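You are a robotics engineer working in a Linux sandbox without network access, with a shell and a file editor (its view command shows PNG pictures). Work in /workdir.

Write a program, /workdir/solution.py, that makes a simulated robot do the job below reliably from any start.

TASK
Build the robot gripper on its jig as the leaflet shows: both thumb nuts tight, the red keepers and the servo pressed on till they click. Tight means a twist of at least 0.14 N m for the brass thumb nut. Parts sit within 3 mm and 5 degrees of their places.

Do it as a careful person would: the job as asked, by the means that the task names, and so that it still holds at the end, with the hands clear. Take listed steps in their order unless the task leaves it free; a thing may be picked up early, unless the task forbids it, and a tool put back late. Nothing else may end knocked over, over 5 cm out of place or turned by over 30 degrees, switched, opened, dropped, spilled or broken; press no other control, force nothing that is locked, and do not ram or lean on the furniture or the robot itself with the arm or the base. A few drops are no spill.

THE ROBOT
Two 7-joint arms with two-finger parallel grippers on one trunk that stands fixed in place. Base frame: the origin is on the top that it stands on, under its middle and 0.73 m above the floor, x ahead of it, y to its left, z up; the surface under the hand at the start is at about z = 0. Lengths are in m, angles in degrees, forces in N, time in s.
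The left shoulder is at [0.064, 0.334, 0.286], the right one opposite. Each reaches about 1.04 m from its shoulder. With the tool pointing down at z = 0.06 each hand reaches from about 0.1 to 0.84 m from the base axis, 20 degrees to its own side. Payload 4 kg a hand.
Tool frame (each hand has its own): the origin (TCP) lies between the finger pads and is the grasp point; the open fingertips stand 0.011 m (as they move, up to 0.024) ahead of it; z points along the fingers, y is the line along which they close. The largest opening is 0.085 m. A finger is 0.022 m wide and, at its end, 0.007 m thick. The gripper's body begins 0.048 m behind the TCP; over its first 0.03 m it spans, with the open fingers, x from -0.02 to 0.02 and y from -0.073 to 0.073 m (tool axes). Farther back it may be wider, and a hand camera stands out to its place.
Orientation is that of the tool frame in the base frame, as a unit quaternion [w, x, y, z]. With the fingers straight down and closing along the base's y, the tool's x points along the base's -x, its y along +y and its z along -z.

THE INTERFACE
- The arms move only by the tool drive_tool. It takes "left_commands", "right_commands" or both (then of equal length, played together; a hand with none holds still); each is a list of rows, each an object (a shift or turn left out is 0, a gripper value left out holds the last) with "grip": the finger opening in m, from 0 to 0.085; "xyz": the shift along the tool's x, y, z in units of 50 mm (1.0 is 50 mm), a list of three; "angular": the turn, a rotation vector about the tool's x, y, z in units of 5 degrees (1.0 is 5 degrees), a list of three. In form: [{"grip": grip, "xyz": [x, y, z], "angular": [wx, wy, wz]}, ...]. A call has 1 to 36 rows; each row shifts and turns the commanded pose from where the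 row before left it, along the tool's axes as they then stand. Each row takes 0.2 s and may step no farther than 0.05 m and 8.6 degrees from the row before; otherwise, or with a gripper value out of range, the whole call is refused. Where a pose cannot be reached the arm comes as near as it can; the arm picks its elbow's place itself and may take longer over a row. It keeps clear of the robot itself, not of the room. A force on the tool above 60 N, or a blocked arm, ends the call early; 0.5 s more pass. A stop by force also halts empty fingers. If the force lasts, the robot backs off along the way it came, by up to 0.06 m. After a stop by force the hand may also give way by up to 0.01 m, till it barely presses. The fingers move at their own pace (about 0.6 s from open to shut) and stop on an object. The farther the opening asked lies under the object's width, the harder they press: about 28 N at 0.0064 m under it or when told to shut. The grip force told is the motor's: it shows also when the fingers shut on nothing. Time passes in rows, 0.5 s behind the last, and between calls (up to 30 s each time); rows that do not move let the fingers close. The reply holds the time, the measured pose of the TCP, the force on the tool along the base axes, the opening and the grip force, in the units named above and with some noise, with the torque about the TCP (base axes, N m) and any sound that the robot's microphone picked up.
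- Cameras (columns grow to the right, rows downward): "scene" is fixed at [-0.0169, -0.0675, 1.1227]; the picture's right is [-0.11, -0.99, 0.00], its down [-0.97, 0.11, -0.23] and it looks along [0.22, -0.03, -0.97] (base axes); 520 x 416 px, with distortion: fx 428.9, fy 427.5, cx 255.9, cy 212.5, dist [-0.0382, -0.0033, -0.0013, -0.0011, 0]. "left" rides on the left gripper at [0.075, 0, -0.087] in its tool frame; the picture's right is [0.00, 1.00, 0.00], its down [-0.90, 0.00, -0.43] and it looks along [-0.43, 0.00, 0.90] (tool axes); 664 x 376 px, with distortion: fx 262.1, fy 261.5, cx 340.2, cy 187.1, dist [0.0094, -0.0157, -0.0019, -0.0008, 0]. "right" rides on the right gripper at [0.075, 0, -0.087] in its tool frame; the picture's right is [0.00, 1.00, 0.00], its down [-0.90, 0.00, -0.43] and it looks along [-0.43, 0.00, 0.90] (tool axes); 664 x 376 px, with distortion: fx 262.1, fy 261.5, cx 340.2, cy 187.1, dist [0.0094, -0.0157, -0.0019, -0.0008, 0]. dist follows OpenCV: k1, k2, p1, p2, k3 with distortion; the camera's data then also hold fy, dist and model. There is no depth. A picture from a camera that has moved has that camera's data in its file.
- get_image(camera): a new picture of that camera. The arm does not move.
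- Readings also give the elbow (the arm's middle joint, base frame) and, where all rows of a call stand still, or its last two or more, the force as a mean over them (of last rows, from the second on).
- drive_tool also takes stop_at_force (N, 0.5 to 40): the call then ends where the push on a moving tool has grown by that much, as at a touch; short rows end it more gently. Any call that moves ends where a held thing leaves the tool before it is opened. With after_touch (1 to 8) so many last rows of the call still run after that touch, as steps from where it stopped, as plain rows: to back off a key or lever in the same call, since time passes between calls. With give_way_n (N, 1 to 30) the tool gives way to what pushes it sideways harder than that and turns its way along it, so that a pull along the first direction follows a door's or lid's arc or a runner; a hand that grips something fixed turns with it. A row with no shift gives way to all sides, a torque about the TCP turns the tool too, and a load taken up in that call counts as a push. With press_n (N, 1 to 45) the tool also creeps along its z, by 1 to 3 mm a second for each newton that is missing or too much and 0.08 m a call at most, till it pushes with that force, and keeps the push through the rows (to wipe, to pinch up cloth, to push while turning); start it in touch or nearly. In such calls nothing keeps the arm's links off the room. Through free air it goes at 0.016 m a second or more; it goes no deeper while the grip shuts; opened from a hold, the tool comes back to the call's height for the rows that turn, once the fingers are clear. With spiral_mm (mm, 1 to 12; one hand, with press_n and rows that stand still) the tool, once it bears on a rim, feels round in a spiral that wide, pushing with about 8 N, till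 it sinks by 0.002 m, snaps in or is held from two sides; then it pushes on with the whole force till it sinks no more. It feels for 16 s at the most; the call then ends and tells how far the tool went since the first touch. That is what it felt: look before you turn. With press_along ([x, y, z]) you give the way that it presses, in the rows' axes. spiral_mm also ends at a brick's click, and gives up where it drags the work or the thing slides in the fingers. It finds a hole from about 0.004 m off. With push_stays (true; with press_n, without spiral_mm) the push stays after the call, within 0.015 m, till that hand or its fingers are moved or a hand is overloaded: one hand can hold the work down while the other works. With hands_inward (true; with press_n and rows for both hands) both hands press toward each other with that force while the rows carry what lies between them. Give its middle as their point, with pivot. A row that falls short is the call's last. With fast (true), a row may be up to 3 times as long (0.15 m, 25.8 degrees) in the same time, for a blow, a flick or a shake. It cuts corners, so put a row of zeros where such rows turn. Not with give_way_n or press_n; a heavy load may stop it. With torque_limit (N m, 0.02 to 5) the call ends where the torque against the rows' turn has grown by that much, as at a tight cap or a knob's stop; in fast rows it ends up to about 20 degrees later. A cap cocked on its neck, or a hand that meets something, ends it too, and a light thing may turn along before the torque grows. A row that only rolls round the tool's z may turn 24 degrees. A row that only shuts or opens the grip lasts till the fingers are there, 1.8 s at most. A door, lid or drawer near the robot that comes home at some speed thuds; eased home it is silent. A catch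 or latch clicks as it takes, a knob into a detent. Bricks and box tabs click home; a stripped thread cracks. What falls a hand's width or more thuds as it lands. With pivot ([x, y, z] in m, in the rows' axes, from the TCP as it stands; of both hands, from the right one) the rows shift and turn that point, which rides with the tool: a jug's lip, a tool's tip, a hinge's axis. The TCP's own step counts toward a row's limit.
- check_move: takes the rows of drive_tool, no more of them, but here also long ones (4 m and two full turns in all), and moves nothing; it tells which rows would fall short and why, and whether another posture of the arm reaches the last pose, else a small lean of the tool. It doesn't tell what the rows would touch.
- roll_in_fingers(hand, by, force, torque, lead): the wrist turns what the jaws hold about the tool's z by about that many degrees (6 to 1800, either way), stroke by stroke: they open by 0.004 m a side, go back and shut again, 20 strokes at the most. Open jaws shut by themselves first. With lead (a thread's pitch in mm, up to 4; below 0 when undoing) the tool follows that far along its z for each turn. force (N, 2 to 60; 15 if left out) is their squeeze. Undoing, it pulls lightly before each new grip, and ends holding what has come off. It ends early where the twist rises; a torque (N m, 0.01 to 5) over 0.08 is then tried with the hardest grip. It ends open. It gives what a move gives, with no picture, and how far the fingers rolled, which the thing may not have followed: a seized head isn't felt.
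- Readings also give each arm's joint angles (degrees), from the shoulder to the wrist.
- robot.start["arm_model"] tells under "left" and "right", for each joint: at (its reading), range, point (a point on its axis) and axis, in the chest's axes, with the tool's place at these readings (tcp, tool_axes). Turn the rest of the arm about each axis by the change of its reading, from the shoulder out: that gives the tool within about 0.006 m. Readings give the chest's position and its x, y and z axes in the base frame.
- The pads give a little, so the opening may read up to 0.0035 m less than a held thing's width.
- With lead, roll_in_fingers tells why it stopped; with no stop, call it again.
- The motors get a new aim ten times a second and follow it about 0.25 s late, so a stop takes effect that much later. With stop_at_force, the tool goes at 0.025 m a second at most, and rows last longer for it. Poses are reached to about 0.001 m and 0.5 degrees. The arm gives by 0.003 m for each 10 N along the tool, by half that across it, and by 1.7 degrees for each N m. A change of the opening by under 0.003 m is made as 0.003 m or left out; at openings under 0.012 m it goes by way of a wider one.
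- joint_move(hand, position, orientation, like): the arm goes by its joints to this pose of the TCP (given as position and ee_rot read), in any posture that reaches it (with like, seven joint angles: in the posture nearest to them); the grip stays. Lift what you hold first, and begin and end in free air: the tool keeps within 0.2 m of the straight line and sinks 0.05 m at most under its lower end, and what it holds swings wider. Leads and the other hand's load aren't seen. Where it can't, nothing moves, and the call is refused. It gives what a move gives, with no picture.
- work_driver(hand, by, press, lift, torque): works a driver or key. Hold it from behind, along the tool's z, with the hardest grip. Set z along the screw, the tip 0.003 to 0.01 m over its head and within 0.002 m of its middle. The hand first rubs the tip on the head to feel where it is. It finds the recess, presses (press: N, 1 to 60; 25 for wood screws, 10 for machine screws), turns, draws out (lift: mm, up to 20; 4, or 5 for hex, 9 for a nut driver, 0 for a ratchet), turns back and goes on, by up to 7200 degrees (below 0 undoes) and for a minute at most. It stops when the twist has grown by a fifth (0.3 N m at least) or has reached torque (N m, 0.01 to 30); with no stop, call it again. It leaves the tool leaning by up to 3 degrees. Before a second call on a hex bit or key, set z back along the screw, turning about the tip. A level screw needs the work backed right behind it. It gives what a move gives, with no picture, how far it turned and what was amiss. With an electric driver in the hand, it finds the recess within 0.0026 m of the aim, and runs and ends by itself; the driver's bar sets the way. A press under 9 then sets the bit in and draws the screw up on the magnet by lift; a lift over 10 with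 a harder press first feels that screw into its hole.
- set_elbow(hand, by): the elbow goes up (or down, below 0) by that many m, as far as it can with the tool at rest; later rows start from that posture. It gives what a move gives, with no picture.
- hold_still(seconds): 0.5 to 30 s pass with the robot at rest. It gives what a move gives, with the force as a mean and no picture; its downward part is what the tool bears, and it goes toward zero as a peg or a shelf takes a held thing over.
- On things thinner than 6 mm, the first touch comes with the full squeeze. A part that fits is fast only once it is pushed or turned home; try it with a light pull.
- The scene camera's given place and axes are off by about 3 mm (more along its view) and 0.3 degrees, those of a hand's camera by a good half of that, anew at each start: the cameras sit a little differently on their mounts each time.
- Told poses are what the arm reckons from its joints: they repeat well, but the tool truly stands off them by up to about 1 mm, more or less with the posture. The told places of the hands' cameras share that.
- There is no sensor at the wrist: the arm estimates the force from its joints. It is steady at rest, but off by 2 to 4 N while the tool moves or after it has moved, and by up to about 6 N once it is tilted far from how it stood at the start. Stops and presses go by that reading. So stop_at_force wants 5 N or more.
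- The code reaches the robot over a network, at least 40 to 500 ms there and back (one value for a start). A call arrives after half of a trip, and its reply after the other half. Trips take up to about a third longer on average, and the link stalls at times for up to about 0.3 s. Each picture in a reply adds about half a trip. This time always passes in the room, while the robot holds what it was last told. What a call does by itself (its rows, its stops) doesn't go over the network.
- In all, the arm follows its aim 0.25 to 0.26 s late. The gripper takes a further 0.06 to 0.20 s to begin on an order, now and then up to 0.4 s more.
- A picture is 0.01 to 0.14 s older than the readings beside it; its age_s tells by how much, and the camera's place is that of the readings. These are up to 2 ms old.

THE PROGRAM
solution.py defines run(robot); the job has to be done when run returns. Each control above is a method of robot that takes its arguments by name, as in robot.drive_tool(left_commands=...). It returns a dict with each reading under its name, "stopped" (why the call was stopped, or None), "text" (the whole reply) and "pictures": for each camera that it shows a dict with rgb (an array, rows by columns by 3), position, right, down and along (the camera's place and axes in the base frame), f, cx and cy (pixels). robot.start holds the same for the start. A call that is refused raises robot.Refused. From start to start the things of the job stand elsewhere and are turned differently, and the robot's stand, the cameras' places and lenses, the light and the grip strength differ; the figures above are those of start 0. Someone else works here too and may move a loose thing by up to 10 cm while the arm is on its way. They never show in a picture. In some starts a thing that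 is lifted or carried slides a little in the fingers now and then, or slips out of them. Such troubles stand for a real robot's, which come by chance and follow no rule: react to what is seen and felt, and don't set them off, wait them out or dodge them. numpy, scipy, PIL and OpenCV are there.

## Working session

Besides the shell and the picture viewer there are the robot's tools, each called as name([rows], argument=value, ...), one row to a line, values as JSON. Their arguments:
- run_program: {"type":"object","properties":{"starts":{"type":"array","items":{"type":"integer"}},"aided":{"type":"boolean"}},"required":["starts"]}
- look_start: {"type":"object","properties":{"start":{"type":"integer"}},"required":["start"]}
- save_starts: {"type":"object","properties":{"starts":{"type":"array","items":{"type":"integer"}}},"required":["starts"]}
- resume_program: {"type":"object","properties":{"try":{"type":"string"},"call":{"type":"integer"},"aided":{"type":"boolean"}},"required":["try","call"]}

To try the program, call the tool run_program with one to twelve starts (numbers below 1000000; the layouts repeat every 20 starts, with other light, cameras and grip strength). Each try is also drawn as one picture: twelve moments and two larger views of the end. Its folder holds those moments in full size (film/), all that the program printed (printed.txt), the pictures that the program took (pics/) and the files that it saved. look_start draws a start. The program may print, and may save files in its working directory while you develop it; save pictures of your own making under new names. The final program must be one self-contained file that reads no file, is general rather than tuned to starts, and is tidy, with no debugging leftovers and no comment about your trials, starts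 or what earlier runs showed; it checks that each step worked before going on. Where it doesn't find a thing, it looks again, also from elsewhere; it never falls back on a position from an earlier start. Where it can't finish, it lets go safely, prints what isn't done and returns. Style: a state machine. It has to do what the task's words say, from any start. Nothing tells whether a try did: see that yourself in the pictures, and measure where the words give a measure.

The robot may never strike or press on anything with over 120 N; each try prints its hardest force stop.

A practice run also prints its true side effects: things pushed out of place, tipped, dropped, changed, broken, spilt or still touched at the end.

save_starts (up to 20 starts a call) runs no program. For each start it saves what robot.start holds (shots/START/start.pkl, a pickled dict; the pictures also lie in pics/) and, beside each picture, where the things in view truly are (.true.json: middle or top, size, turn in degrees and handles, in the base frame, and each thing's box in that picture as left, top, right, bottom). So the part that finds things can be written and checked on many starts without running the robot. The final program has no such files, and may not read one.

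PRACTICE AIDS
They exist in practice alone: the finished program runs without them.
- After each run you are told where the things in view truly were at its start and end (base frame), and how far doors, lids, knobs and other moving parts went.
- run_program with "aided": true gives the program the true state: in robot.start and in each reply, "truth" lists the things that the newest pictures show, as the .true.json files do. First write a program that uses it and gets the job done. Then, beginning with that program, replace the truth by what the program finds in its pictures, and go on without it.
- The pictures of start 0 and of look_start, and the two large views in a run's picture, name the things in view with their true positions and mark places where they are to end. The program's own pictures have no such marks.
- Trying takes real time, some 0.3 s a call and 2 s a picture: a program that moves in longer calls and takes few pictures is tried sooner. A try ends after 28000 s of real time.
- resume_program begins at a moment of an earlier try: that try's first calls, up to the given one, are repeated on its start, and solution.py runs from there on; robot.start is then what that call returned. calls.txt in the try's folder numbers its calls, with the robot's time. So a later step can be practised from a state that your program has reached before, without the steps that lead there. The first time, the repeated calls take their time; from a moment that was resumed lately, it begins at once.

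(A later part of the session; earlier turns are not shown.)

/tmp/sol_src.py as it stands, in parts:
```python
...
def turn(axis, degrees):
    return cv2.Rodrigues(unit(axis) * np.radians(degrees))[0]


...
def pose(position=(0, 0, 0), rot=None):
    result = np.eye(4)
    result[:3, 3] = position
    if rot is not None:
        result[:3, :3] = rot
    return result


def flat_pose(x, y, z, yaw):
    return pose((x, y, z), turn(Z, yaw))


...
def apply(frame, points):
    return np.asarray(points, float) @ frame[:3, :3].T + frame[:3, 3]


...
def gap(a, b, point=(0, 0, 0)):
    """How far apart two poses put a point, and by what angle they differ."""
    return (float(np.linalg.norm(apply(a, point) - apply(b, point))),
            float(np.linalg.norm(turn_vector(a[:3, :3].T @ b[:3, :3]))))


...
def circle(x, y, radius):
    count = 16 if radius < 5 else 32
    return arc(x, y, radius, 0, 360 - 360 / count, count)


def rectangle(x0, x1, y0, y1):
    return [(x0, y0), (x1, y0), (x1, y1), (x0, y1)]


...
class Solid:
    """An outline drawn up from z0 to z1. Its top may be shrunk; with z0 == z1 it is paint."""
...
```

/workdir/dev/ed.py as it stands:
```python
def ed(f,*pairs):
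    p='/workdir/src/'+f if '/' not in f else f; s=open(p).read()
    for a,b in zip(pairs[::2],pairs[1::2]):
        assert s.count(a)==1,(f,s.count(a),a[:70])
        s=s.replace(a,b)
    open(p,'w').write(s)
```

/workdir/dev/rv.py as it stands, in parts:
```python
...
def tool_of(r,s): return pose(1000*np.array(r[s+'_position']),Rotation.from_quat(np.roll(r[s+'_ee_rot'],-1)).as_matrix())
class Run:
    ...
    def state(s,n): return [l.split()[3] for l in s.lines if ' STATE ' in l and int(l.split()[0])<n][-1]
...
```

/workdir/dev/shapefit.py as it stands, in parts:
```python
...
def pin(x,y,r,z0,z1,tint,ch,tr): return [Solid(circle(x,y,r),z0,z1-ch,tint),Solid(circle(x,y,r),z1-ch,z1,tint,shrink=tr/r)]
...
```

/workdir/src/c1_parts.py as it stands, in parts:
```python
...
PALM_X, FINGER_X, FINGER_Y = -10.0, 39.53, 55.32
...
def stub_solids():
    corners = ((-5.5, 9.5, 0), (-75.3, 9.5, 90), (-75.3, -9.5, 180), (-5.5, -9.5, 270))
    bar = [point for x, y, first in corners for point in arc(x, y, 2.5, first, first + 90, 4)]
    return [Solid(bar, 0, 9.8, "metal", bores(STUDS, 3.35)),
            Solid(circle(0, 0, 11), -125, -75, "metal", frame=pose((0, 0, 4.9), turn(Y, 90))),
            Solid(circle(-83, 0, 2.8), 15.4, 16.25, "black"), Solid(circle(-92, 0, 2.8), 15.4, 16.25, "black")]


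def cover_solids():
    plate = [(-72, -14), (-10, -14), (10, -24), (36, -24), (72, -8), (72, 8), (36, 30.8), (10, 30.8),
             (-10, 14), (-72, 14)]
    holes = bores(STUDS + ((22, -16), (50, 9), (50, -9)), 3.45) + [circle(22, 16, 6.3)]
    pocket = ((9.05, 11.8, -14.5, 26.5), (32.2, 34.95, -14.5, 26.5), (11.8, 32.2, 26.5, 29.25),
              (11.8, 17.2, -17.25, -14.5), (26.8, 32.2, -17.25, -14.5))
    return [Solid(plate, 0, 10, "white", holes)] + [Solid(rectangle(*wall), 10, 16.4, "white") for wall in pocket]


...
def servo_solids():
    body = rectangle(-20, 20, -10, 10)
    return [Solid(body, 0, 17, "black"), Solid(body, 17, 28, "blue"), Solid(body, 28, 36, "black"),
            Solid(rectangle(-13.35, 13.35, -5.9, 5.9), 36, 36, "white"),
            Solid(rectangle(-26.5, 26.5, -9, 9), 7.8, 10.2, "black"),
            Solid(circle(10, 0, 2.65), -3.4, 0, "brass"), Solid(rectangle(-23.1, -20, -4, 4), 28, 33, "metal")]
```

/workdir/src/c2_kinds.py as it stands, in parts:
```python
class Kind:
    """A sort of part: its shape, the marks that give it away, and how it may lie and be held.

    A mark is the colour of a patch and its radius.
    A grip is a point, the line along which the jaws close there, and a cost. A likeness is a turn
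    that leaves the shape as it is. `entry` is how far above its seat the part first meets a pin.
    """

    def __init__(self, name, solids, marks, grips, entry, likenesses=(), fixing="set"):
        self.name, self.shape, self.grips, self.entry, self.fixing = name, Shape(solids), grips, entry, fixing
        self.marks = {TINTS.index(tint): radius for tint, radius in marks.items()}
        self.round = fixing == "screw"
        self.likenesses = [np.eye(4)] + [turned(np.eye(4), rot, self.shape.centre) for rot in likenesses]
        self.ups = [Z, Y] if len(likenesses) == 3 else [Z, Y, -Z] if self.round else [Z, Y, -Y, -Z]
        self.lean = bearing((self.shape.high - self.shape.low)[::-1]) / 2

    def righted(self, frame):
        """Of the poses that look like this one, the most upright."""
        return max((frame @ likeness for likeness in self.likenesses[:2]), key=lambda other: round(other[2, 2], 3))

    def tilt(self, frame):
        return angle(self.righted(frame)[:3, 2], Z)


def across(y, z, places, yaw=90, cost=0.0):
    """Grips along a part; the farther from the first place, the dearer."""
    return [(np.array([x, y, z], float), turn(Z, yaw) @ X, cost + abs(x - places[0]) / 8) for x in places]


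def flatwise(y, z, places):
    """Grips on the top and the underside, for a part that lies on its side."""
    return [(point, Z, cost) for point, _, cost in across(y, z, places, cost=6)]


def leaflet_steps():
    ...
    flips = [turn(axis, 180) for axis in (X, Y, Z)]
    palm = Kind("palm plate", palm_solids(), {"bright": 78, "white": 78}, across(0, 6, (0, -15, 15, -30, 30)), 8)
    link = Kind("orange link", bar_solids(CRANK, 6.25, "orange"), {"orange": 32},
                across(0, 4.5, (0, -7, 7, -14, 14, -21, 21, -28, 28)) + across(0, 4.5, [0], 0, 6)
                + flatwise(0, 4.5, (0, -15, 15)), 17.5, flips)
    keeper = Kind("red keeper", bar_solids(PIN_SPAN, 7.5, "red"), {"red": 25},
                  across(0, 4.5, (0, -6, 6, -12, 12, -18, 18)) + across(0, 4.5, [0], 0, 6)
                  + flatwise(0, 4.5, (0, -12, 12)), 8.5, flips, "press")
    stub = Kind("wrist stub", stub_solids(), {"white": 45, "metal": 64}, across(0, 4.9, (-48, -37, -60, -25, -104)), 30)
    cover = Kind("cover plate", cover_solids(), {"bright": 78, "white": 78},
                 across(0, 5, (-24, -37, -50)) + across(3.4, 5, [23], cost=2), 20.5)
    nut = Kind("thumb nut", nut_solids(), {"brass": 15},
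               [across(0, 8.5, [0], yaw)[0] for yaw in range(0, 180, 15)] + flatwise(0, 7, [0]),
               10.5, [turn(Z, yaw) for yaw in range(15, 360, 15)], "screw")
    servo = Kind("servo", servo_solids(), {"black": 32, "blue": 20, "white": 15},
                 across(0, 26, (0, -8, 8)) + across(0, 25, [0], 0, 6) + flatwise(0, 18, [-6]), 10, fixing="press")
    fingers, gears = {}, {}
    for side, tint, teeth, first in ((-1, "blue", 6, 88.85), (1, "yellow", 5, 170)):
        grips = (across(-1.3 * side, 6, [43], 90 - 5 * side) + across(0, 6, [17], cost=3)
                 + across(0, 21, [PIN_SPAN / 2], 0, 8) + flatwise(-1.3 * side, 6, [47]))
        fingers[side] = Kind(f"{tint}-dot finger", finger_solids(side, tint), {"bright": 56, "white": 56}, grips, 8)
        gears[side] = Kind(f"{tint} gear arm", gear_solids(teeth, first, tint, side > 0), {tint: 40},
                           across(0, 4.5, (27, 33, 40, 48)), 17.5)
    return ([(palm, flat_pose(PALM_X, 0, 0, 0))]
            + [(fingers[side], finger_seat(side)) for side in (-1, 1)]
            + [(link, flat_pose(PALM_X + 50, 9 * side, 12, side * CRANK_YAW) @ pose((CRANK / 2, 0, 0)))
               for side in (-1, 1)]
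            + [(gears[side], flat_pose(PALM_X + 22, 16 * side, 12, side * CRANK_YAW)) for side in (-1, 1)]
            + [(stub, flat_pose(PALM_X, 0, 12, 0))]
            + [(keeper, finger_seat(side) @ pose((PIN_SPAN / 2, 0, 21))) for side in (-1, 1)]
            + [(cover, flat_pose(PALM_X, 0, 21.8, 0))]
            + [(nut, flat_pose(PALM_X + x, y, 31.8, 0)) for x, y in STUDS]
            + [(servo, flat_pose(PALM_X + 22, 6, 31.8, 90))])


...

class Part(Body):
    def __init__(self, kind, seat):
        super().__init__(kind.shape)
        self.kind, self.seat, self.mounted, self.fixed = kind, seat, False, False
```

```bash
cd /workdir; ls runs | tr '\n' ' '; echo; for r in runs/012* runs/013* runs/014* runs/015*; do echo == $r; grep -E "short|inspect|pressed|rolled|start |turned|!" $r/log.txt | cut -c1-220 | head -50; done
```

```text
002_start1 003_start0 004_start0 005_start0 006_start0 006_start1 006_start2 006_start3 006_start4 006_start5 006_start6 006_start7 007_start0 008_start14 008_start5 008_start7 008_start9 009_start10 009_start11 009_start12 009_start13 009_start14 009_start15 009_start16 009_start17 009_start18 009_start19 009_start8 009_start9 010_start11 010_start12 010_start14 010_start8 011_start11 012_start11 013_start11 014_start11 015_start11 
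== runs/012_start11
283 0s STATE inspect
286 406s inspect red keeper 0.71 [0.07 0.07 0.81] [ 0.9   0.66 -0.14] (true-est [ 1.  -0.1  1.5] tilt 0)
288 411s   ! drive_tool {'stopped': "stopped in row 5 (left hand): touch", 'stopped in row 5 (left hand)': "touch"}
289 414s   ! drive_tool {'heard': 'snap'}
289 414s pressed 0.60 [-0.09 -1.04 -1.06]
307 438s   ! drive_tool {'stopped': "stopped in row 4 (left hand): touch", 'stopped in row 4 (left hand)': "touch"}
307 438s short 0.65 [-0.02  0.12  0.66] 0.20 [0.2 0.5 0.6]
309 441s STATE inspect
312 443s inspect red keeper 0.64 [-0.05  0.04  1.37] [ 0.23 -0.41  0.25] (true-est [ 0.3 -0.2  1.5] tilt 0)
314 448s   ! drive_tool {'stopped': "stopped in row 5 (left hand): touch", 'stopped in row 5 (left hand)': "touch"}
315 450s   ! drive_tool {'heard': 'snap'}
315 450s pressed 0.04 [-0.11  0.2  -1.34]
333 477s   ! drive_tool {'stopped': "stopped in row 7 (left hand): touch", 'stopped in row 7 (left hand)': "touch"}
333 477s short -0.73 [ 0.5  -0.27 -0.73] 0.21 [-1.6 -0.4  0. ]
335 480s STATE inspect
338 482s inspect cover plate 0.66 [ 0.17  0.19 -1.16] [0.49 1.57 0.06] (true-est [ 0.8 -0.7 -1. ] tilt 0)
357 510s   ! drive_tool {'stopped': "stopped in row 4 (right hand): touch", 'stopped in row 4 (right hand)': "touch"}
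357 510s short 2.27 [-0.69  0.42  2.24] 0.26 [-0.4  2.7  0.5]
358 513s turned [-0.19  0.82  1.84] [-2.2  1.3  4.5] [-0.67  0.22  0.14]
359 516s turned [-3.59 -1.68 -2.46] [-6.4 -0.7 -5.9] [-0.84  0.27  0.  ]
361 519s STATE inspect
365 531s inspect thumb nut 0.76 [0.06 0.13 3.13] [-0.08 -0.99 -0.  ] (true-est [0.3 0.3 3.2] tilt 0)
370 539s start [ 0.15 -0.39  3.41]
371 603s   ! roll_in_fingers {'fingers rolled': 1030.0, 'strokes': 6}
371 603s rolled [-1.75 -0.29  0.11] [ 0.3  2.6 -2.8] [-0.61  0.04  0.12]
373 673s   ! roll_in_fingers {'fingers rolled': 910.0, 'strokes': 6}
373 673s rolled [-1.45 -0.49 -1.79] [-1.1  4.2 -0.8] [-0.84 -0.25  0.02]
375 696s   ! roll_in_fingers {'stopped': 'the twist at the wrist rose to the torque asked for', 'fingers rolled': 71.0, 'strokes': 3}
375 696s rolled [-0.95 -0.89 -1.59] [-1.8  2.7  0.5] [-0.73 -0.3  -0.1 ]
394 720s   ! drive_tool {'stopped': "stopped in row 4 (right hand): touch", 'stopped in row 4 (right hand)': "touch"}
394 720s short 3.26 [-0.51 -0.13  3.26] 0.27 [-0.7  3.6 -0.6]
395 723s turned [0.39 0.37 2.56] [-1.2  2.4  4.4] [-0.54 -0.01  0.15]
396 726s turned [ 1.09 -0.03  2.36] [2.  2.6 4.9] [-0.63  0.09  0.11]
398 729s STATE inspect
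402 741s inspect thumb nut 0.77 [ 0.26 -0.02  3.43] [ 0.68 -2.57 -0.  ] (true-est [0.2 0.3 3.2] tilt 0)
407 749s start [ 0.19 -0.15  3.3 ]
408 812s   ! roll_in_fingers {'fingers rolled': 1030.0, 'strokes': 6}
408 812s rolled [-0.51 -0.35  0.1 ] [-1.1  1.3 -1.2] [-0.5  -0.07  0.01]
410 884s   ! roll_in_fingers {'fingers rolled': 920.0, 'strokes': 6}
410 884s rolled [-1.21 -0.55 -1.2 ] [ 0.5  2.3 -0.8] [-0.55  0.15  0.08]
412 908s   ! roll_in_fingers {'stopped': 'the twist at the wrist rose to the torque asked for', 'fingers rolled': 71.0, 'strokes': 3}
412 908s rolled [-1.01 -0.85 -1.2 ] [ 0.3  1.5 -2.3] [-0.46  0.1   0.12]
433 936s short -2.73 [ 0.48 -0.21 -2.73] 0.37 [2.1 1.4 1. ]
435 938s STATE inspect
438 940s inspect servo 0.68 [-0.11 -0.08 -2.34] [-0.01  0.54  0.24] (true-est [-0.8  0.3 -1.1] tilt 0)
440 946s   ! drive_tool {'stopped': "stopped in row 5 (right hand): touch", 'stopped in row 5 (right hand)': "touch"}
441 948s   ! drive_tool {'heard': 'snap'}
441 948s pressed -0.65 [-0.52  1.11 -2.33]
== runs/013_start11
4 513s   ! roll_in_fingers {'stopped': 'the jaws are shut, and hold nothing', 'fingers rolled': 0.0, 'strokes': 0}
6 516s   ! roll_in_fingers {'stopped': 'the jaws are shut, and hold nothing', 'fingers rolled': 0.0, 'strokes': 0}
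8 518s   ! roll_in_fingers {'stopped': 'the jaws are shut, and hold nothing', 'fingers rolled': 0.0, 'strokes': 0}
10 520s   ! roll_in_fingers {'stopped': 'the jaws are shut, and hold nothing', 'fingers rolled': 0.0, 'strokes': 0}
12 523s   ! roll_in_fingers {'stopped': 'the jaws are shut, and hold nothing', 'fingers rolled': 0.0, 'strokes': 0}
14 526s   ! roll_in_fingers {'stopped': 'the jaws are shut, and hold nothing', 'fingers rolled': 0.0, 'strokes': 0}
16 528s   ! roll_in_fingers {'stopped': 'the jaws are shut, and hold nothing', 'fingers rolled': 0.0, 'strokes': 0}
18 530s   ! roll_in_fingers {'stopped': 'the jaws are shut, and hold nothing', 'fingers rolled': 0.0, 'strokes': 0}
20 533s   ! roll_in_fingers {'stopped': 'the jaws are shut, and hold nothing', 'fingers rolled': 0.0, 'strokes': 0}
== runs/014_start11
4 513s   ! roll_in_fingers {'stopped': 'the jaws are shut, and hold nothing', 'fingers rolled': 0.0, 'strokes': 0}
6 515s   ! roll_in_fingers {'stopped': 'the jaws are shut, and hold nothing', 'fingers rolled': 0.0, 'strokes': 0}
8 518s   ! roll_in_fingers {'stopped': 'the jaws are shut, and hold nothing', 'fingers rolled': 0.0, 'strokes': 0}
10 520s   ! roll_in_fingers {'stopped': 'the jaws are shut, and hold nothing', 'fingers rolled': 0.0, 'strokes': 0}
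12 523s   ! roll_in_fingers {'stopped': 'the jaws are shut, and hold nothing', 'fingers rolled': 0.0, 'strokes': 0}
14 525s   ! roll_in_fingers {'stopped': 'the jaws are shut, and hold nothing', 'fingers rolled': 0.0, 'strokes': 0}
16 528s   ! roll_in_fingers {'stopped': 'the jaws are shut, and hold nothing', 'fingers rolled': 0.0, 'strokes': 0}
18 530s   ! roll_in_fingers {'stopped': 'the jaws are shut, and hold nothing', 'fingers rolled': 0.0, 'strokes': 0}
20 533s   ! roll_in_fingers {'stopped': 'the jaws are shut, and hold nothing', 'fingers rolled': 0.0, 'strokes': 0}
== runs/015_start11
1 510s   ! drive_tool {'stopped': "stopped in row 4 (right hand): touch", 'stopped in row 4 (right hand)': "touch"}
6 574s   ! roll_in_fingers {'fingers rolled': 850.0, 'strokes': 6}
8 617s   ! roll_in_fingers {'stopped': 'the grip shut on nothing', 'fingers rolled': 193.0, 'strokes': 3}
10 620s   ! roll_in_fingers {'stopped': 'the jaws are shut, and hold nothing', 'fingers rolled': 0.0, 'strokes': 0}
12 622s   ! roll_in_fingers {'stopped': 'the jaws are shut, and hold nothing', 'fingers rolled': 0.0, 'strokes': 0}
14 625s   ! roll_in_fingers {'stopped': 'the jaws are shut, and hold nothing', 'fingers rolled': 0.0, 'strokes': 0}
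16 627s   ! roll_in_fingers {'stopped': 'the jaws are shut, and hold nothing', 'fingers rolled': 0.0, 'strokes': 0}
18 630s   ! roll_in_fingers {'stopped': 'the jaws are shut, and hold nothing', 'fingers rolled': 0.0, 'strokes': 0}
20 632s   ! roll_in_fingers {'stopped': 'the jaws are shut, and hold nothing', 'fingers rolled': 0.0, 'strokes': 0}
22 635s   ! roll_in_fingers {'stopped': 'the jaws are shut, and hold nothing', 'fingers rolled': 0.0, 'strokes': 0}
24 637s   ! roll_in_fingers {'stopped': 'the jaws are shut, and hold nothing', 'fingers rolled': 0.0, 'strokes': 0}
```

```bash
cd /workdir; tail -40 solution.py; cat dev/env.py dev/plan_test.py dev/det3.py dev/both.sh dev/elb.py dev/v.py
```

```text
    def put(s,name,k,r):
        if not s.f: return
        if isinstance(r,dict): r={**r,'pictures':{c:{a:b for a,b in p.items() if a!='rgb'} for c,p in (r.get('pictures') or {}).items()}}
        pickle.dump((name,k,r),s.f); s.f.flush()
    def __getattr__(s,name):
        def call(**k):
            T_.n+=1
            try: r=getattr(s.r,name)(**k)
            except s.Refused as e: s.put(name,k,str(e)); log('REFUSED',name,str(e)); raise
            s.put(name,k,r); T_.clock=r.get('clock',T_.clock)
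            if name=='get_image': T_.truth=r.get('truth') or []
            ex={a:b for a,b in r.items() if a[:5] not in('left_','chest') and a[:6]!='right_' and a not in('text','truth','pictures','clock','every row is in reach') and b is not None and 'joints allow' not in a}
            if ex and name!='get_image': log('  !',name,str(ex).replace('the force on the tool changed by as much as was asked; the commanded pose now lies on the row\'s line, as far along as the tool got','touch')[:400])
            return r
        return call
def run(robot):
    r=Rec_(robot)
    try:
        if RESUME:
            d=pickle.load(open(RESUME,'rb')); r.start={**d['start'],**r.start}; m=Assembler(r); restore(m,d); T_.n=int(RESUME.split('ck')[-1][:-4])
            sv=m.survey
            def survey(): m.survey=sv; return m.choose
            m.survey=survey
        else: m=Assembler(r)
        T_.m=m; m.run()
    except Exception: log(traceback.format_exc()); raise
    finally: log('END cpu',time.process_time()-T_.t0)

def run(robot):
    r=Rec_(robot); d=pickle.load(open('/workdir/runs/010_start11/ck283.pkl','rb')); r.start={**d['start'],**r.start}
    arm=Arm(r,'right',dict(r.start))
    def nut():
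        arm.look(); return [(t['centre'],t['yaw'],t['tilt']) for t in T_.truth if ('nut' in t['name'] and t['centre'][2]>.03) or 'palm' in t['name']]
    arm.feel(shifted(arm.tool,-15*Z),8,4); log(nut()); arm.grip(30); arm.move(shifted(arm.tool,2.5*Z)); log(nut())
    for i in range(5):
        rep=arm.call("roll_in_fingers", hand=arm.side, by=1800, torque=0.1, lead=1.0); log(nut(),arm.tool[:3,3],arm.read('force'))
        if rep['stopped']: break
    for tq in (0.14,0.2,0.25,0.3,0.4,0.5,0.7,1.0):
        rep=arm.call("roll_in_fingers", hand=arm.side, by=200, torque=tq, lead=1.0); log(tq,nut(),arm.tool[:3,3],arm.read('force'))

import os
os.environ['OPENBLAS_NUM_THREADS']='1'
import sys; sys.path.insert(0,'/workdir/dev')
import build,time,json
_s=build.source(); open('/tmp/sol_src.py','w').write(_s)
exec(compile(_s,'/tmp/sol_src.py','exec'))
from v import load,mont,save,glob,pickle
np.set_printoptions(suppress=True,precision=2,linewidth=160)
def log(*a): print(*a)
class FakeHand:
    def __init__(s,side='left'): s.camera_error=np.eye(4); s.side=side
def mkview(f,hands):
    d=load(f); side=d.get('side')
    if side is None:
        side=min(('left','right'),key=lambda h:np.linalg.norm(np.array(d['last'][h+'_position'])-d['position']))
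        w,x,y,z=d['last'][side+'_ee_rot']; d['tool']=pose(1000*np.array(d['last'][side+'_position']),Rotation.from_quat([x,y,z,w]).as_matrix())
    h=hands.setdefault(side,FakeHand(side)); h.tool=d['tool']; h.opening=1000*d['last'][side+'_opening']
    v=View(d,h); v.name=os.path.basename(f)[:-4]; v.truth=d.get('truth'); v.d=d
    return v
def overlay(view,items,z=2,size=None,gam=.8,others=(),centre=None):
    "items: (shape,pose)"
    os_=[Outline(s,T,view,others,1500) for s,T in items]
    px=np.vstack([o.pixels for o in os_]) if os_ else np.zeros((0,2))
    if size is None: c=view.size/2; size=view.size*z
    else: c=(px.min(0)+px.max(0))/2 if len(px) else view.size/2
    if centre is not None: c=centre
    if z is None: z=min(6,.85*min(np.array(size)/(np.ptp(px,axis=0)+4))) if len(px) else 1
    M=np.array([[z,0,-z*c[0]+size[0]/2],[0,z,-z*c[1]+size[1]/2]])
    a=cv2.warpAffine(view.rgb,M,(int(size[0]),int(size[1])),flags=cv2.INTER_CUBIC); a=(255*(np.clip(a,0,255)/255)**gam).astype('uint8')
    for p in px@M[:,:2].T+M[:,2]:
        x,y=np.round(p-.5).astype(int)
        if x>=0 and y>=0: a[y:y+(2 if z>1.2 else 1),x:x+(2 if z>1.2 else 1)]=(255,0,255)
    cv2.putText(a,getattr(view,'name',''),(3,12),0,.45,(255,255,0),1)
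    return a
from det import *
from types import SimpleNamespace as NS
exec(open('/workdir/dev/trace.py').read()); T_.f=sys.stdout; SAVE=False
W=Workplace(SH)
for st in map(int,sys.argv[1:]):
    start=pickle.load(open(f'/workdir/shots/{st}/start.pkl','rb')); m=Assembler.__new__(Assembler); rd=dict(start)
    m.arms=[Arm(NS(start=start),s,rd) for s in('left','right')]; m.place=world(st,W,False); m.planner=Planner(W,m.arms); t=time.time(); o=f'{st}:'
    for p in W.parts:
        for i in range(8):
            pl=m.plan_for(p)
            if pl is None: o+=f' [NO PLAN {p.kind.name} {np.round(p.centre)} t{p.kind.tilt(p.pose):.0f}]'; p.pose=W.jig.pose@p.seat; p.mounted=True; break
            if not pl.mounting: o+=f' (mv {pl.part.kind.name[:8]} t{pl.part.kind.tilt(pl.part.pose):.0f}>{pl.part.kind.tilt(pl.target):.0f} c{pl.cost:.0f})'
            else: o+=f' {pl.arm.side[0]}{pl.cost:.0f}'
            q=pl.part; q.pose=q.kind.righted(pl.target); tool=pl.target@pl.hold; rd[pl.arm.side+'_position']=tool[:3,3]/1000; rd[pl.arm.side+'_ee_rot']=np.roll(Rotation.from_matrix(tool[:3,:3]).as_quat(),1)
            if pl.mounting: p.mounted=True; break
            if q.kind.tilt(q.pose)<40: q.pose=turned(q.pose,turn_between(q.pose[:3,2],Z),q.centre); q.pose=shifted(q.pose,-q.cloud[:,2].min()*Z)
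    print(o,f'{time.time()-t:.0f}s',flush=True)
from det import *
SH=[np.array([60,330,286.]),np.array([60,-330,286.])]
for st in map(int,sys.argv[1:]):
    vs,h,tr=views_of(st); t=time.time(); W=Workplace(SH); ok=W.find_bench(vs); t1=time.time(); W.find_parts(vs)
    L=[x for x in tr if x['name']=='leaflet'][0]
    o=f"{st} {t1-t:.0f}+{time.time()-t1:.0f}s leaf {np.round(apply(W.leaflet.pose,(96,0,0))[:2]-1000*np.array(L['centre'][:2]))} {bearing(W.leaflet.pose[:3,0])-L['yaw']-90:.1f} wall {W.wall.pose[0,3]:.0f} |"
    bad=''
    for p in W.parts:
        T=[x for x in tr if x['name']==NAMES[p.kind.name]]
        if p.pose is None: o+=' --'; bad+=f'\n    MISSING {p.kind.name} {[(x["centre"],x["tilt"]) for x in T]}'; continue
        x=min(T,key=lambda x:np.linalg.norm(1000*np.array(x['centre'])-p.centre)); d=p.centre-1000*np.array(x['centre']); a=angle(p.pose[:3,2],Z)
        if len(p.kind.likenesses)==4: a=min(a,180-a)
        o+=f' {100*p.fit.score:.0f}'
        if np.linalg.norm(d)>6 or abs(a-x['tilt'])>(15 if len(p.kind.likenesses)==4 else 10): bad+=f"\n    {p.kind.name} s{p.fit.score:.2f} d{np.round(d)} t{a:.0f}/{x['tilt']} at {np.round(p.centre)}"
    print(o+bad,flush=True)
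    pickle.dump(dict(poses=[p.pose for p in W.parts],jig=W.jig.pose,leaflet=W.leaflet.pose,wall=W.wall.pose,plan=W.plan.__dict__,err={k:x.camera_error for k,x in h.items()}),open(f'/workdir/view/world{st}.pkl','wb'))
timeout 560 python3 $1 0 1 2 3 4 5 6 7 8 9 > /tmp/o0 2>&1 & timeout 560 python3 $1 10 11 12 13 14 15 16 17 18 19 > /tmp/o1 2>&1; wait; cat /tmp/o0 /tmp/o1 | grep -v ^models
from rv import *
from types import SimpleNamespace as NS
start=pickle.load(open('/workdir/shots/0/start.pkl','rb'))
for run in sys.argv[1:]:
    R=Run(run); o=[]
    for i,(name,k,r) in enumerate(R.L):
        if name in('drive_tool','roll_in_fingers','set_elbow') and isinstance(r,dict):
            s=k.get('hand') or ('left' if 'left_commands' in k else 'right'); a=Arm(NS(start=start),s,r); T=a.tool; e=1000*a.read('elbow'); q=a.read('joint angles')
            n=a.shoulder+a.links(T[:3,3],T[:3,2])[0]; o.append((i,np.linalg.norm(e-n),e[2],abs(wrap(a.sign*q[6]-a.roll(T))),*np.abs(q)))
    o=np.array(o); j=o[:,1].argmax()
    print(run,'elbow dev pct',np.percentile(o[:,1],[50,90,100]).round(),'at',o[j,0],'minz',o[:,2].min().round(),'roll err',np.percentile(o[:,3],[50,90,100]).round(),'max|q|',o[:,4:].max(0).round())
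import pickle,sys,cv2,numpy as np,glob,os
def load(f): return pickle.load(open(f,'rb'))
def mont(ims,cols):
    ims=list(ims)
    h=max(i.shape[0] for i in ims); w=max(i.shape[1] for i in ims)
    ims=[cv2.copyMakeBorder(np.ascontiguousarray(i),0,h-i.shape[0],0,w-i.shape[1],0) for i in ims]
    while len(ims)%cols: ims.append(ims[0]*0)
    return np.vstack([np.hstack(ims[i:i+cols]) for i in range(0,len(ims),cols)])
def save(n,rgb): cv2.imwrite(f'/workdir/view/{n}.png',rgb[:,:,::-1])
def proj(d,P):
    R=np.array([d['right'],d['down'],d['along']]); Q=(np.asarray(P,float)-d['position'])@R.T
    x=Q[...,0]/Q[...,2]; y=Q[...,1]/Q[...,2]; k1,k2,p1,p2,k3=d['dist']; r=x*x+y*y; g=1+k1*r+k2*r*r
    return np.stack([d['f']*(x*g+2*p1*x*y+p2*(r+2*x*x))+d['cx'],d['fy']*(y*g+p1*(r+2*y*y)+2*p2*x*y)+d['cy']],-1)
def crop(d,P,w,h,z,gam=1.0):
    u,v=proj(d,P)
    M=np.array([[z,0,-z*u+w*z/2],[0,z,-z*v+h*z/2]])
    a=cv2.warpAffine(d['rgb'],M,(int(w*z),int(h*z)),flags=cv2.INTER_CUBIC)[::-1,::-1]
    return (255*(a/255.)**gam).astype('uint8')
def ortho(d,T,xr,yr,s,grid=10,gam=0.8):
    "picture on plane z=0 of frame T (mm), x right, y up"
    u,v=np.meshgrid(np.arange(xr[0],xr[1],1/s),np.arange(yr[1],yr[0],-1/s))
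    P=np.stack([u,v,0*u],-1)@T[:3,:3].T+T[:3,3]
    q=proj(d,P/1000).astype('float32'); a=cv2.remap(d['rgb'],q[...,0],q[...,1],cv2.INTER_CUBIC)
    a=(255*(a/255.)**gam).astype('uint8')
    for i in range(int(np.ceil(xr[0]/grid))*grid,xr[1],grid):
        c=int((i-xr[0])*s); a[::5,c]=(255,0,255); cv2.putText(a,str(i),(c-8,12),0,.38,(255,255,0),1)
    for j in range(int(np.ceil((yr[0]+1)/grid))*grid,yr[1],grid):
        r=int((yr[1]-j)*s); a[r,::5]=(255,0,255); cv2.putText(a,str(j),(0,r+4),0,.38,(255,255,0),1)
    return a
def fp(x,y,z,yaw):
    c,s=np.cos(np.radians(yaw)),np.sin(np.radians(yaw)); return np.array([[c,-s,0,x],[s,c,0,y],[0,0,1,z],[0,0,0,1.]])
```

```bash
cd /workdir/dev; cat > drift.py <<'E'
from rv import *
def cmd_end(T,rows):
    for r in rows:
        T=T@pose(50*np.array(r.get('xyz',[0,0,0])),turn(r.get('angular',[0,0,0]),5*np.linalg.norm(r.get('angular',[0,0,0]))))
    return T
for run in sys.argv[1:]:
    R=Run(run); G={}
    for i,(name,k,r) in enumerate(R.L):
        if name!='drive_tool' or not isinstance(r,dict): continue
        s='left' if 'left_commands' in k else 'right'; T0=tool_of(R.rd[i-1],s); T1=tool_of(r,s); E=cmd_end(T0,k[s+'_commands']); st=R.state(i+R.off)
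        d=apply(E,(0,0,20))-apply(T0,(0,0,20)); e=apply(T1,(0,0,20))-apply(E,(0,0,20))
        if st=='grasp' and 'stop_at_force' in k: G.setdefault('grasp',[]).append(np.linalg.norm(e[:2]))
        if st in('align','insert') and np.linalg.norm(d)>0 and d[2]<5 and len(sys.argv)==2: print(i,st,d,e,gap(T1,E)[1].__round__(2))
    print(run,{k:np.round(v,2) for k,v in G.items()})
E
python3 drift.py 010_start8 010_start12 010_start14; python3 drift.py 010_start11
```

```text
010_start8 {'grasp': array([0.65, 0.28, 0.66, 0.65, 0.21, 0.43, 0.28, 0.73, 0.92, 0.69, 0.42])}
010_start12 {'grasp': array([0.52, 0.45, 0.35, 0.15, 0.51, 0.31, 0.73, 0.67, 0.5 , 0.26, 0.63, 0.14])}
010_start14 {'grasp': array([0.41, 0.94, 0.84, 0.48, 0.23, 0.53, 0.1 , 0.4 , 0.27, 0.58, 0.54])}
86 align [ 0.05 -1.05 -7.57] [ 0.35 -0.26 -0.23] 0.51
87 align [-0.35  0.26  0.23] [ 0.18 -0.02 -0.13] 0.29
88 insert [ -0.18   0.02 -12.87] [0.34 0.34 2.67] 0.34
108 align [-0.03 -0.88  3.39] [ 0.66 -0.2   0.81] 0.34
110 align [-0.59  0.37 -8.69] [-0.38  0.2  -0.61] 0.32
111 align [ 0.38 -0.2   0.61] [-0.24 -0.09  0.29] 0.31
112 align [ 0.24  0.09 -0.29] [ 0.4  -0.1  -0.31] 0.43
113 insert [ -0.4    0.1  -12.69] [ 0.2  -0.53  9.79] 0.28
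131 align [ 0.83  0.54 -6.9 ] [ 0.54  0.7  -0.1 ] 0.37
132 align [-0.54 -0.7   0.1 ] [ 0.78 -0.86 -0.1 ] 0.13
133 align [-0.78  0.86  0.1 ] [-0.52  0.14  0.7 ] 0.13
134 insert [  0.52  -0.14 -13.7 ] [0.58 0.54 3.1 ] 0.13
152 align [ 0.56 -0.91 -7.84] [ 0.38 -0.18 -0.26] 0.42
153 align [-0.38  0.18  0.26] [-0.16  0.01 -0.26] 0.1
154 insert [  0.16  -0.01 -22.24] [-0.08  0.81  2.14] 0.34
191 align [ 0.13  0.29 -6.96] [ 0.53 -0.41  0.06] 0.47
192 align [-0.53  0.41 -0.06] [0.21 0.1  0.26] 0.32
193 insert [ -0.21  -0.1  -22.76] [-0.15  0.66  3.56] 0.32
211 align [ 0.01  0.31 -8.14] [-0.68 -0.06  0.74] 0.33
212 align [ 0.68  0.06 -0.74] [ 0.62  0.04 -0.26] 0.33
213 align [-0.62 -0.04  0.26] [-0.01  0.29  0.14] 0.7
214 insert [  0.01  -0.29 -22.64] [0.28 0.23 3.14] 0.2
232 align [ 1.36  1.18 -8.51] [ 0.12 -0.09 -0.17] 0.2
233 insert [ -0.12   0.09 -22.33] [0.22 0.4  3.03] 0.21
251 align [ 1.84  0.55 -7.21] [-0.54  0.34 -0.19] 0.16
252 align [ 0.54 -0.34  0.19] [ 0.07  0.05 -0.27] 0.35
253 insert [ -0.07  -0.05 -34.73] [0.24 0.33 2.23] 0.28
276 align [-0.75  0.46 -5.22] [0.72 0.11 0.12] 0.15
277 align [-0.72 -0.11 -0.12] [-0.38 -0.49 -0.18] 0.15
278 align [0.38 0.49 0.18] [-0.08  0.01 -0.18] 0.15
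279 insert [  0.08  -0.01 -13.32] [0.34 0.12 3.82] 0.35
010_start11 {'grasp': array([0.96, 0.26, 0.68, 0.39, 0.73, 0.39, 0.62, 0.4 , 0.91, 0.58, 0.51, 1.18])}
```

```bash
cd /workdir; tail -25 runs/011_start11/log.txt | cut -c1-260; ls runs/011_start11; grep -n -i -E "left the|leaves|slip" runs/01*/calls.txt runs/01*/log.txt runs/01*/printed.txt | cut -c1-300 | head
```

```text
283 0s STATE survey
283 0s STATE choose
283 0s STATE press
283 0s Traceback (most recent call last):
  File "solution.py", line 1881, in run
    T_.m=m; m.run()
            ~~~~~^^
  File "solution.py", line 1570, in run
    state = state()
  File "solution.py", line 1783, in press
    arm, part = plan.arm, plan.part
                ^^^^^^^^
AttributeError: 'NoneType' object has no attribute 'arm'

283 0s END cpu 1.30
calls.pkl
calls.txt
ck283.pkl
film
film.png
log.txt
pics
printed.txt
solution.py
```

```bash
cd /workdir; grep -h -E "!" runs/01*/log.txt | grep -v touch | cut -d' ' -f3- | sed 's/[0-9]\+/N/g' | sort | uniq -c | cut -c1-300; tail -12 runs/013_start11/calls.txt | cut -c1-200; grep -n -E "^ *35[0-7]" runs/013_start11/calls.txt | cut -c1-260; cat runs/010_start1*/printed.txt | tail -12 | cut -c1-200
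```

```text
      2   ! drive_tool {"left joints allow a turn about the tool's z of": [N.N, -N.N], 'heard': 'snap'}
    325   ! drive_tool {"left joints allow a turn about the tool's z of": [N.N, -N.N]}
      2   ! drive_tool {"right joints allow a turn about the tool's z of": [N.N, -N.N], 'heard': 'snap'}
    353   ! drive_tool {"right joints allow a turn about the tool's z of": [N.N, -N.N]}
      3   ! drive_tool {'heard': 'snap'}
     13   ! drive_tool {'stopped': "stopped in row N (left hand): the force on the tool changed by as much as was asked; the commanded pose now lies on the row's line, as far along as the tool got", "left joints allow a turn about the tool's z of": [N.N, -N.N], 'stopped in row N (left hand)': "the f
      1   ! drive_tool {'stopped': "stopped in row N (left hand): the force on the tool changed by as much as was asked; the commanded pose now lies on the row's line, as far along as the tool got", "left joints allow a turn about the tool's z of": [N.N, -N.N], 'stopped in row N (left hand)': "the f
     12   ! drive_tool {'stopped': "stopped in row N (right hand): the force on the tool changed by as much as was asked; the commanded pose now lies on the row's line, as far along as the tool got", "right joints allow a turn about the tool's z of": [N.N, -N.N], 'stopped in row N (right hand)': "th
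      5   ! roll_in_fingers {'fingers rolled': N.N, 'strokes': N}
      1   ! roll_in_fingers {'stopped': 'the grip shut on nothing', 'fingers rolled': N.N, 'strokes': N}
     26   ! roll_in_fingers {'stopped': 'the jaws are shut, and hold nothing', 'fingers rolled': N.N, 'strokes': N}
      2   ! roll_in_fingers {'stopped': 'the twist at the wrist rose to the torque asked for', 'fingers rolled': N.N, 'strokes': N}
367 520.5 s roll_in_fingers
368 520.7 s get_image
369 523.0 s roll_in_fingers
370 523.2 s get_image
371 525.5 s roll_in_fingers
372 525.7 s get_image
373 528.0 s roll_in_fingers
374 528.2 s get_image
375 530.5 s roll_in_fingers
376 530.7 s get_image
377 533.0 s roll_in_fingers
378 533.2 s get_image
350:350 499.6 s drive_tool
351:351 499.8 s check_move
352:352 502.2 s drive_tool
353:353 502.4 s get_image
354:354 504.7 s drive_tool
355:355 505.7 s drive_tool
356:356 506.8 s drive_tool
357:357 508.3 s drive_tool
Trouble in state 'press': the arm fell short
Not done: red keeper, red keeper, cover plate, thumb nut, thumb nut, servo
Trouble in state 'press': the arm fell short
Not done: red keeper, red keeper, cover plate, thumb nut, thumb nut, servo
Trouble in state 'press': the arm fell short
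Not done: red keeper, red keeper, cover plate, thumb nut, thumb nut, servo
```

```bash
cd /workdir/dev; cp -r ../src /tmp/src_bak3; cat > /tmp/e1.py <<'E'
from ed import ed
ed('c1_parts.py',
'Solid(bar, 0, 9.8, "metal"','Solid(bar, 0, 9.5, "metal"',
'pose((0, 0, 4.9), turn(Y, 90))','pose((0, 0, 4.75), turn(Y, 90))',
'[Solid(plate, 0, 10, "white", holes)] + [Solid(rectangle(*wall), 10, 16.4, "white") for wall in pocket]',
'[Solid(plate, 0, 8, "white", holes)] + [Solid(rectangle(*wall), 8, 15.5, "white") for wall in pocket]',
'''    pocket = ((9.05, 11.8, -14.5, 26.5), (32.2, 34.95, -14.5, 26.5), (11.8, 32.2, 26.5, 29.25),
              (11.8, 17.2, -17.25, -14.5), (26.8, 32.2, -17.25, -14.5))''',
'''    pocket = ((8.65, 11.5, -14.5, 26.5), (32.5, 35.35, -14.5, 26.5), (11.5, 32.5, 26.5, 29.35),
              (11.5, 17.2, -17.35, -14.5), (26.8, 32.5, -17.35, -14.5))''',
'Solid(circle(10, 0, 2.65), -3.4, 0, "brass")','Solid(circle(10, 0, 2.65), -3, 0, "brass")')
ed('c2_kinds.py',
'''that leaves the shape as it is. `entry` is how far above its seat the part first meets a pin.
''','''that leaves the shape as it is. `entry` is how far above its seat the part first meets a pin,
    and `standing` how far above it the part comes to rest before it is pressed or screwed home.
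''',
'''        self.round = fixing == "screw"
''','''        self.round, self.standing = fixing == "screw", {"set": 0.0, "press": 1.5, "screw": 6.0}[fixing]
''',
'across(0, 4.9, (-48','across(0, 4.75, (-48',
'across(0, 5, (-24, -37, -50)) + across(3.4, 5, [23], cost=2), 20.5','across(0, 4, (-24, -37, -50)) + across(3.4, 4, [23], cost=2), 20.5',
'10.5, [turn(Z, yaw)','12.5, [turn(Z, yaw)',
'flatwise(0, 18, [-6]), 10, fixing','flatwise(0, 18, [-6]), 7.5, fixing',
'flat_pose(PALM_X, 0, 21.8, 0)','flat_pose(PALM_X, 0, 21.5, 0)',
'y, 31.8, 0)','y, 29.5, 0)','6, 31.8, 90)','6, 29.5, 90)',
'''class Part(Body):
    def __init__(self, kind, seat):
        super().__init__(kind.shape)
        self.kind, self.seat, self.mounted, self.fixed = kind, seat, False, False
''','''class Part(Body):
    """A part of the kit: `mounted` on its pins, `driven` home by a click or a twist, `fixed` once that is seen."""

    def __init__(self, kind, seat):
        super().__init__(kind.shape)
        self.kind, self.seat, self.last_seen = kind, seat, None
        self.mounted = self.driven = self.fixed = False

    def lose(self):
        self.last_seen, self.pose = self.centre, None
''')
E
python3 /tmp/e1.py 2>&1 || PYTHONPATH=. python3 /tmp/e1.py; grep -n "29.5" ../src/c2_kinds.py; grep -n "pw\|wall" sf*.py shapefit.py | head
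```

```text
Traceback (most recent call last):
  File "/tmp/e1.py", line 1, in <module>
    from ed import ed
ModuleNotFoundError: No module named 'ed'
71:            + [(nut, flat_pose(PALM_X + x, y, 29.5, 0)) for x, y in STUDS]
72:            + [(servo, flat_pose(PALM_X + 22, 6, 29.5, 90))])
shapefit.py:21:    a,b=p.gx-p.pw,p.gx+p.pw
shapefit.py:24:COVER0=dict(L=72,w=14,x1=-10,x2=9,x3=36,ya=-24,yb=30.3,y4=8,t=10,s1=-60,s2=-14,sr=3.1,gx=22,gy=15.7,br=6,hr=3.1,lx=50,ly=9,pw=10.3,wt=2.5,p0=-14.6,p1=26,sl=4.5,H=16)
```

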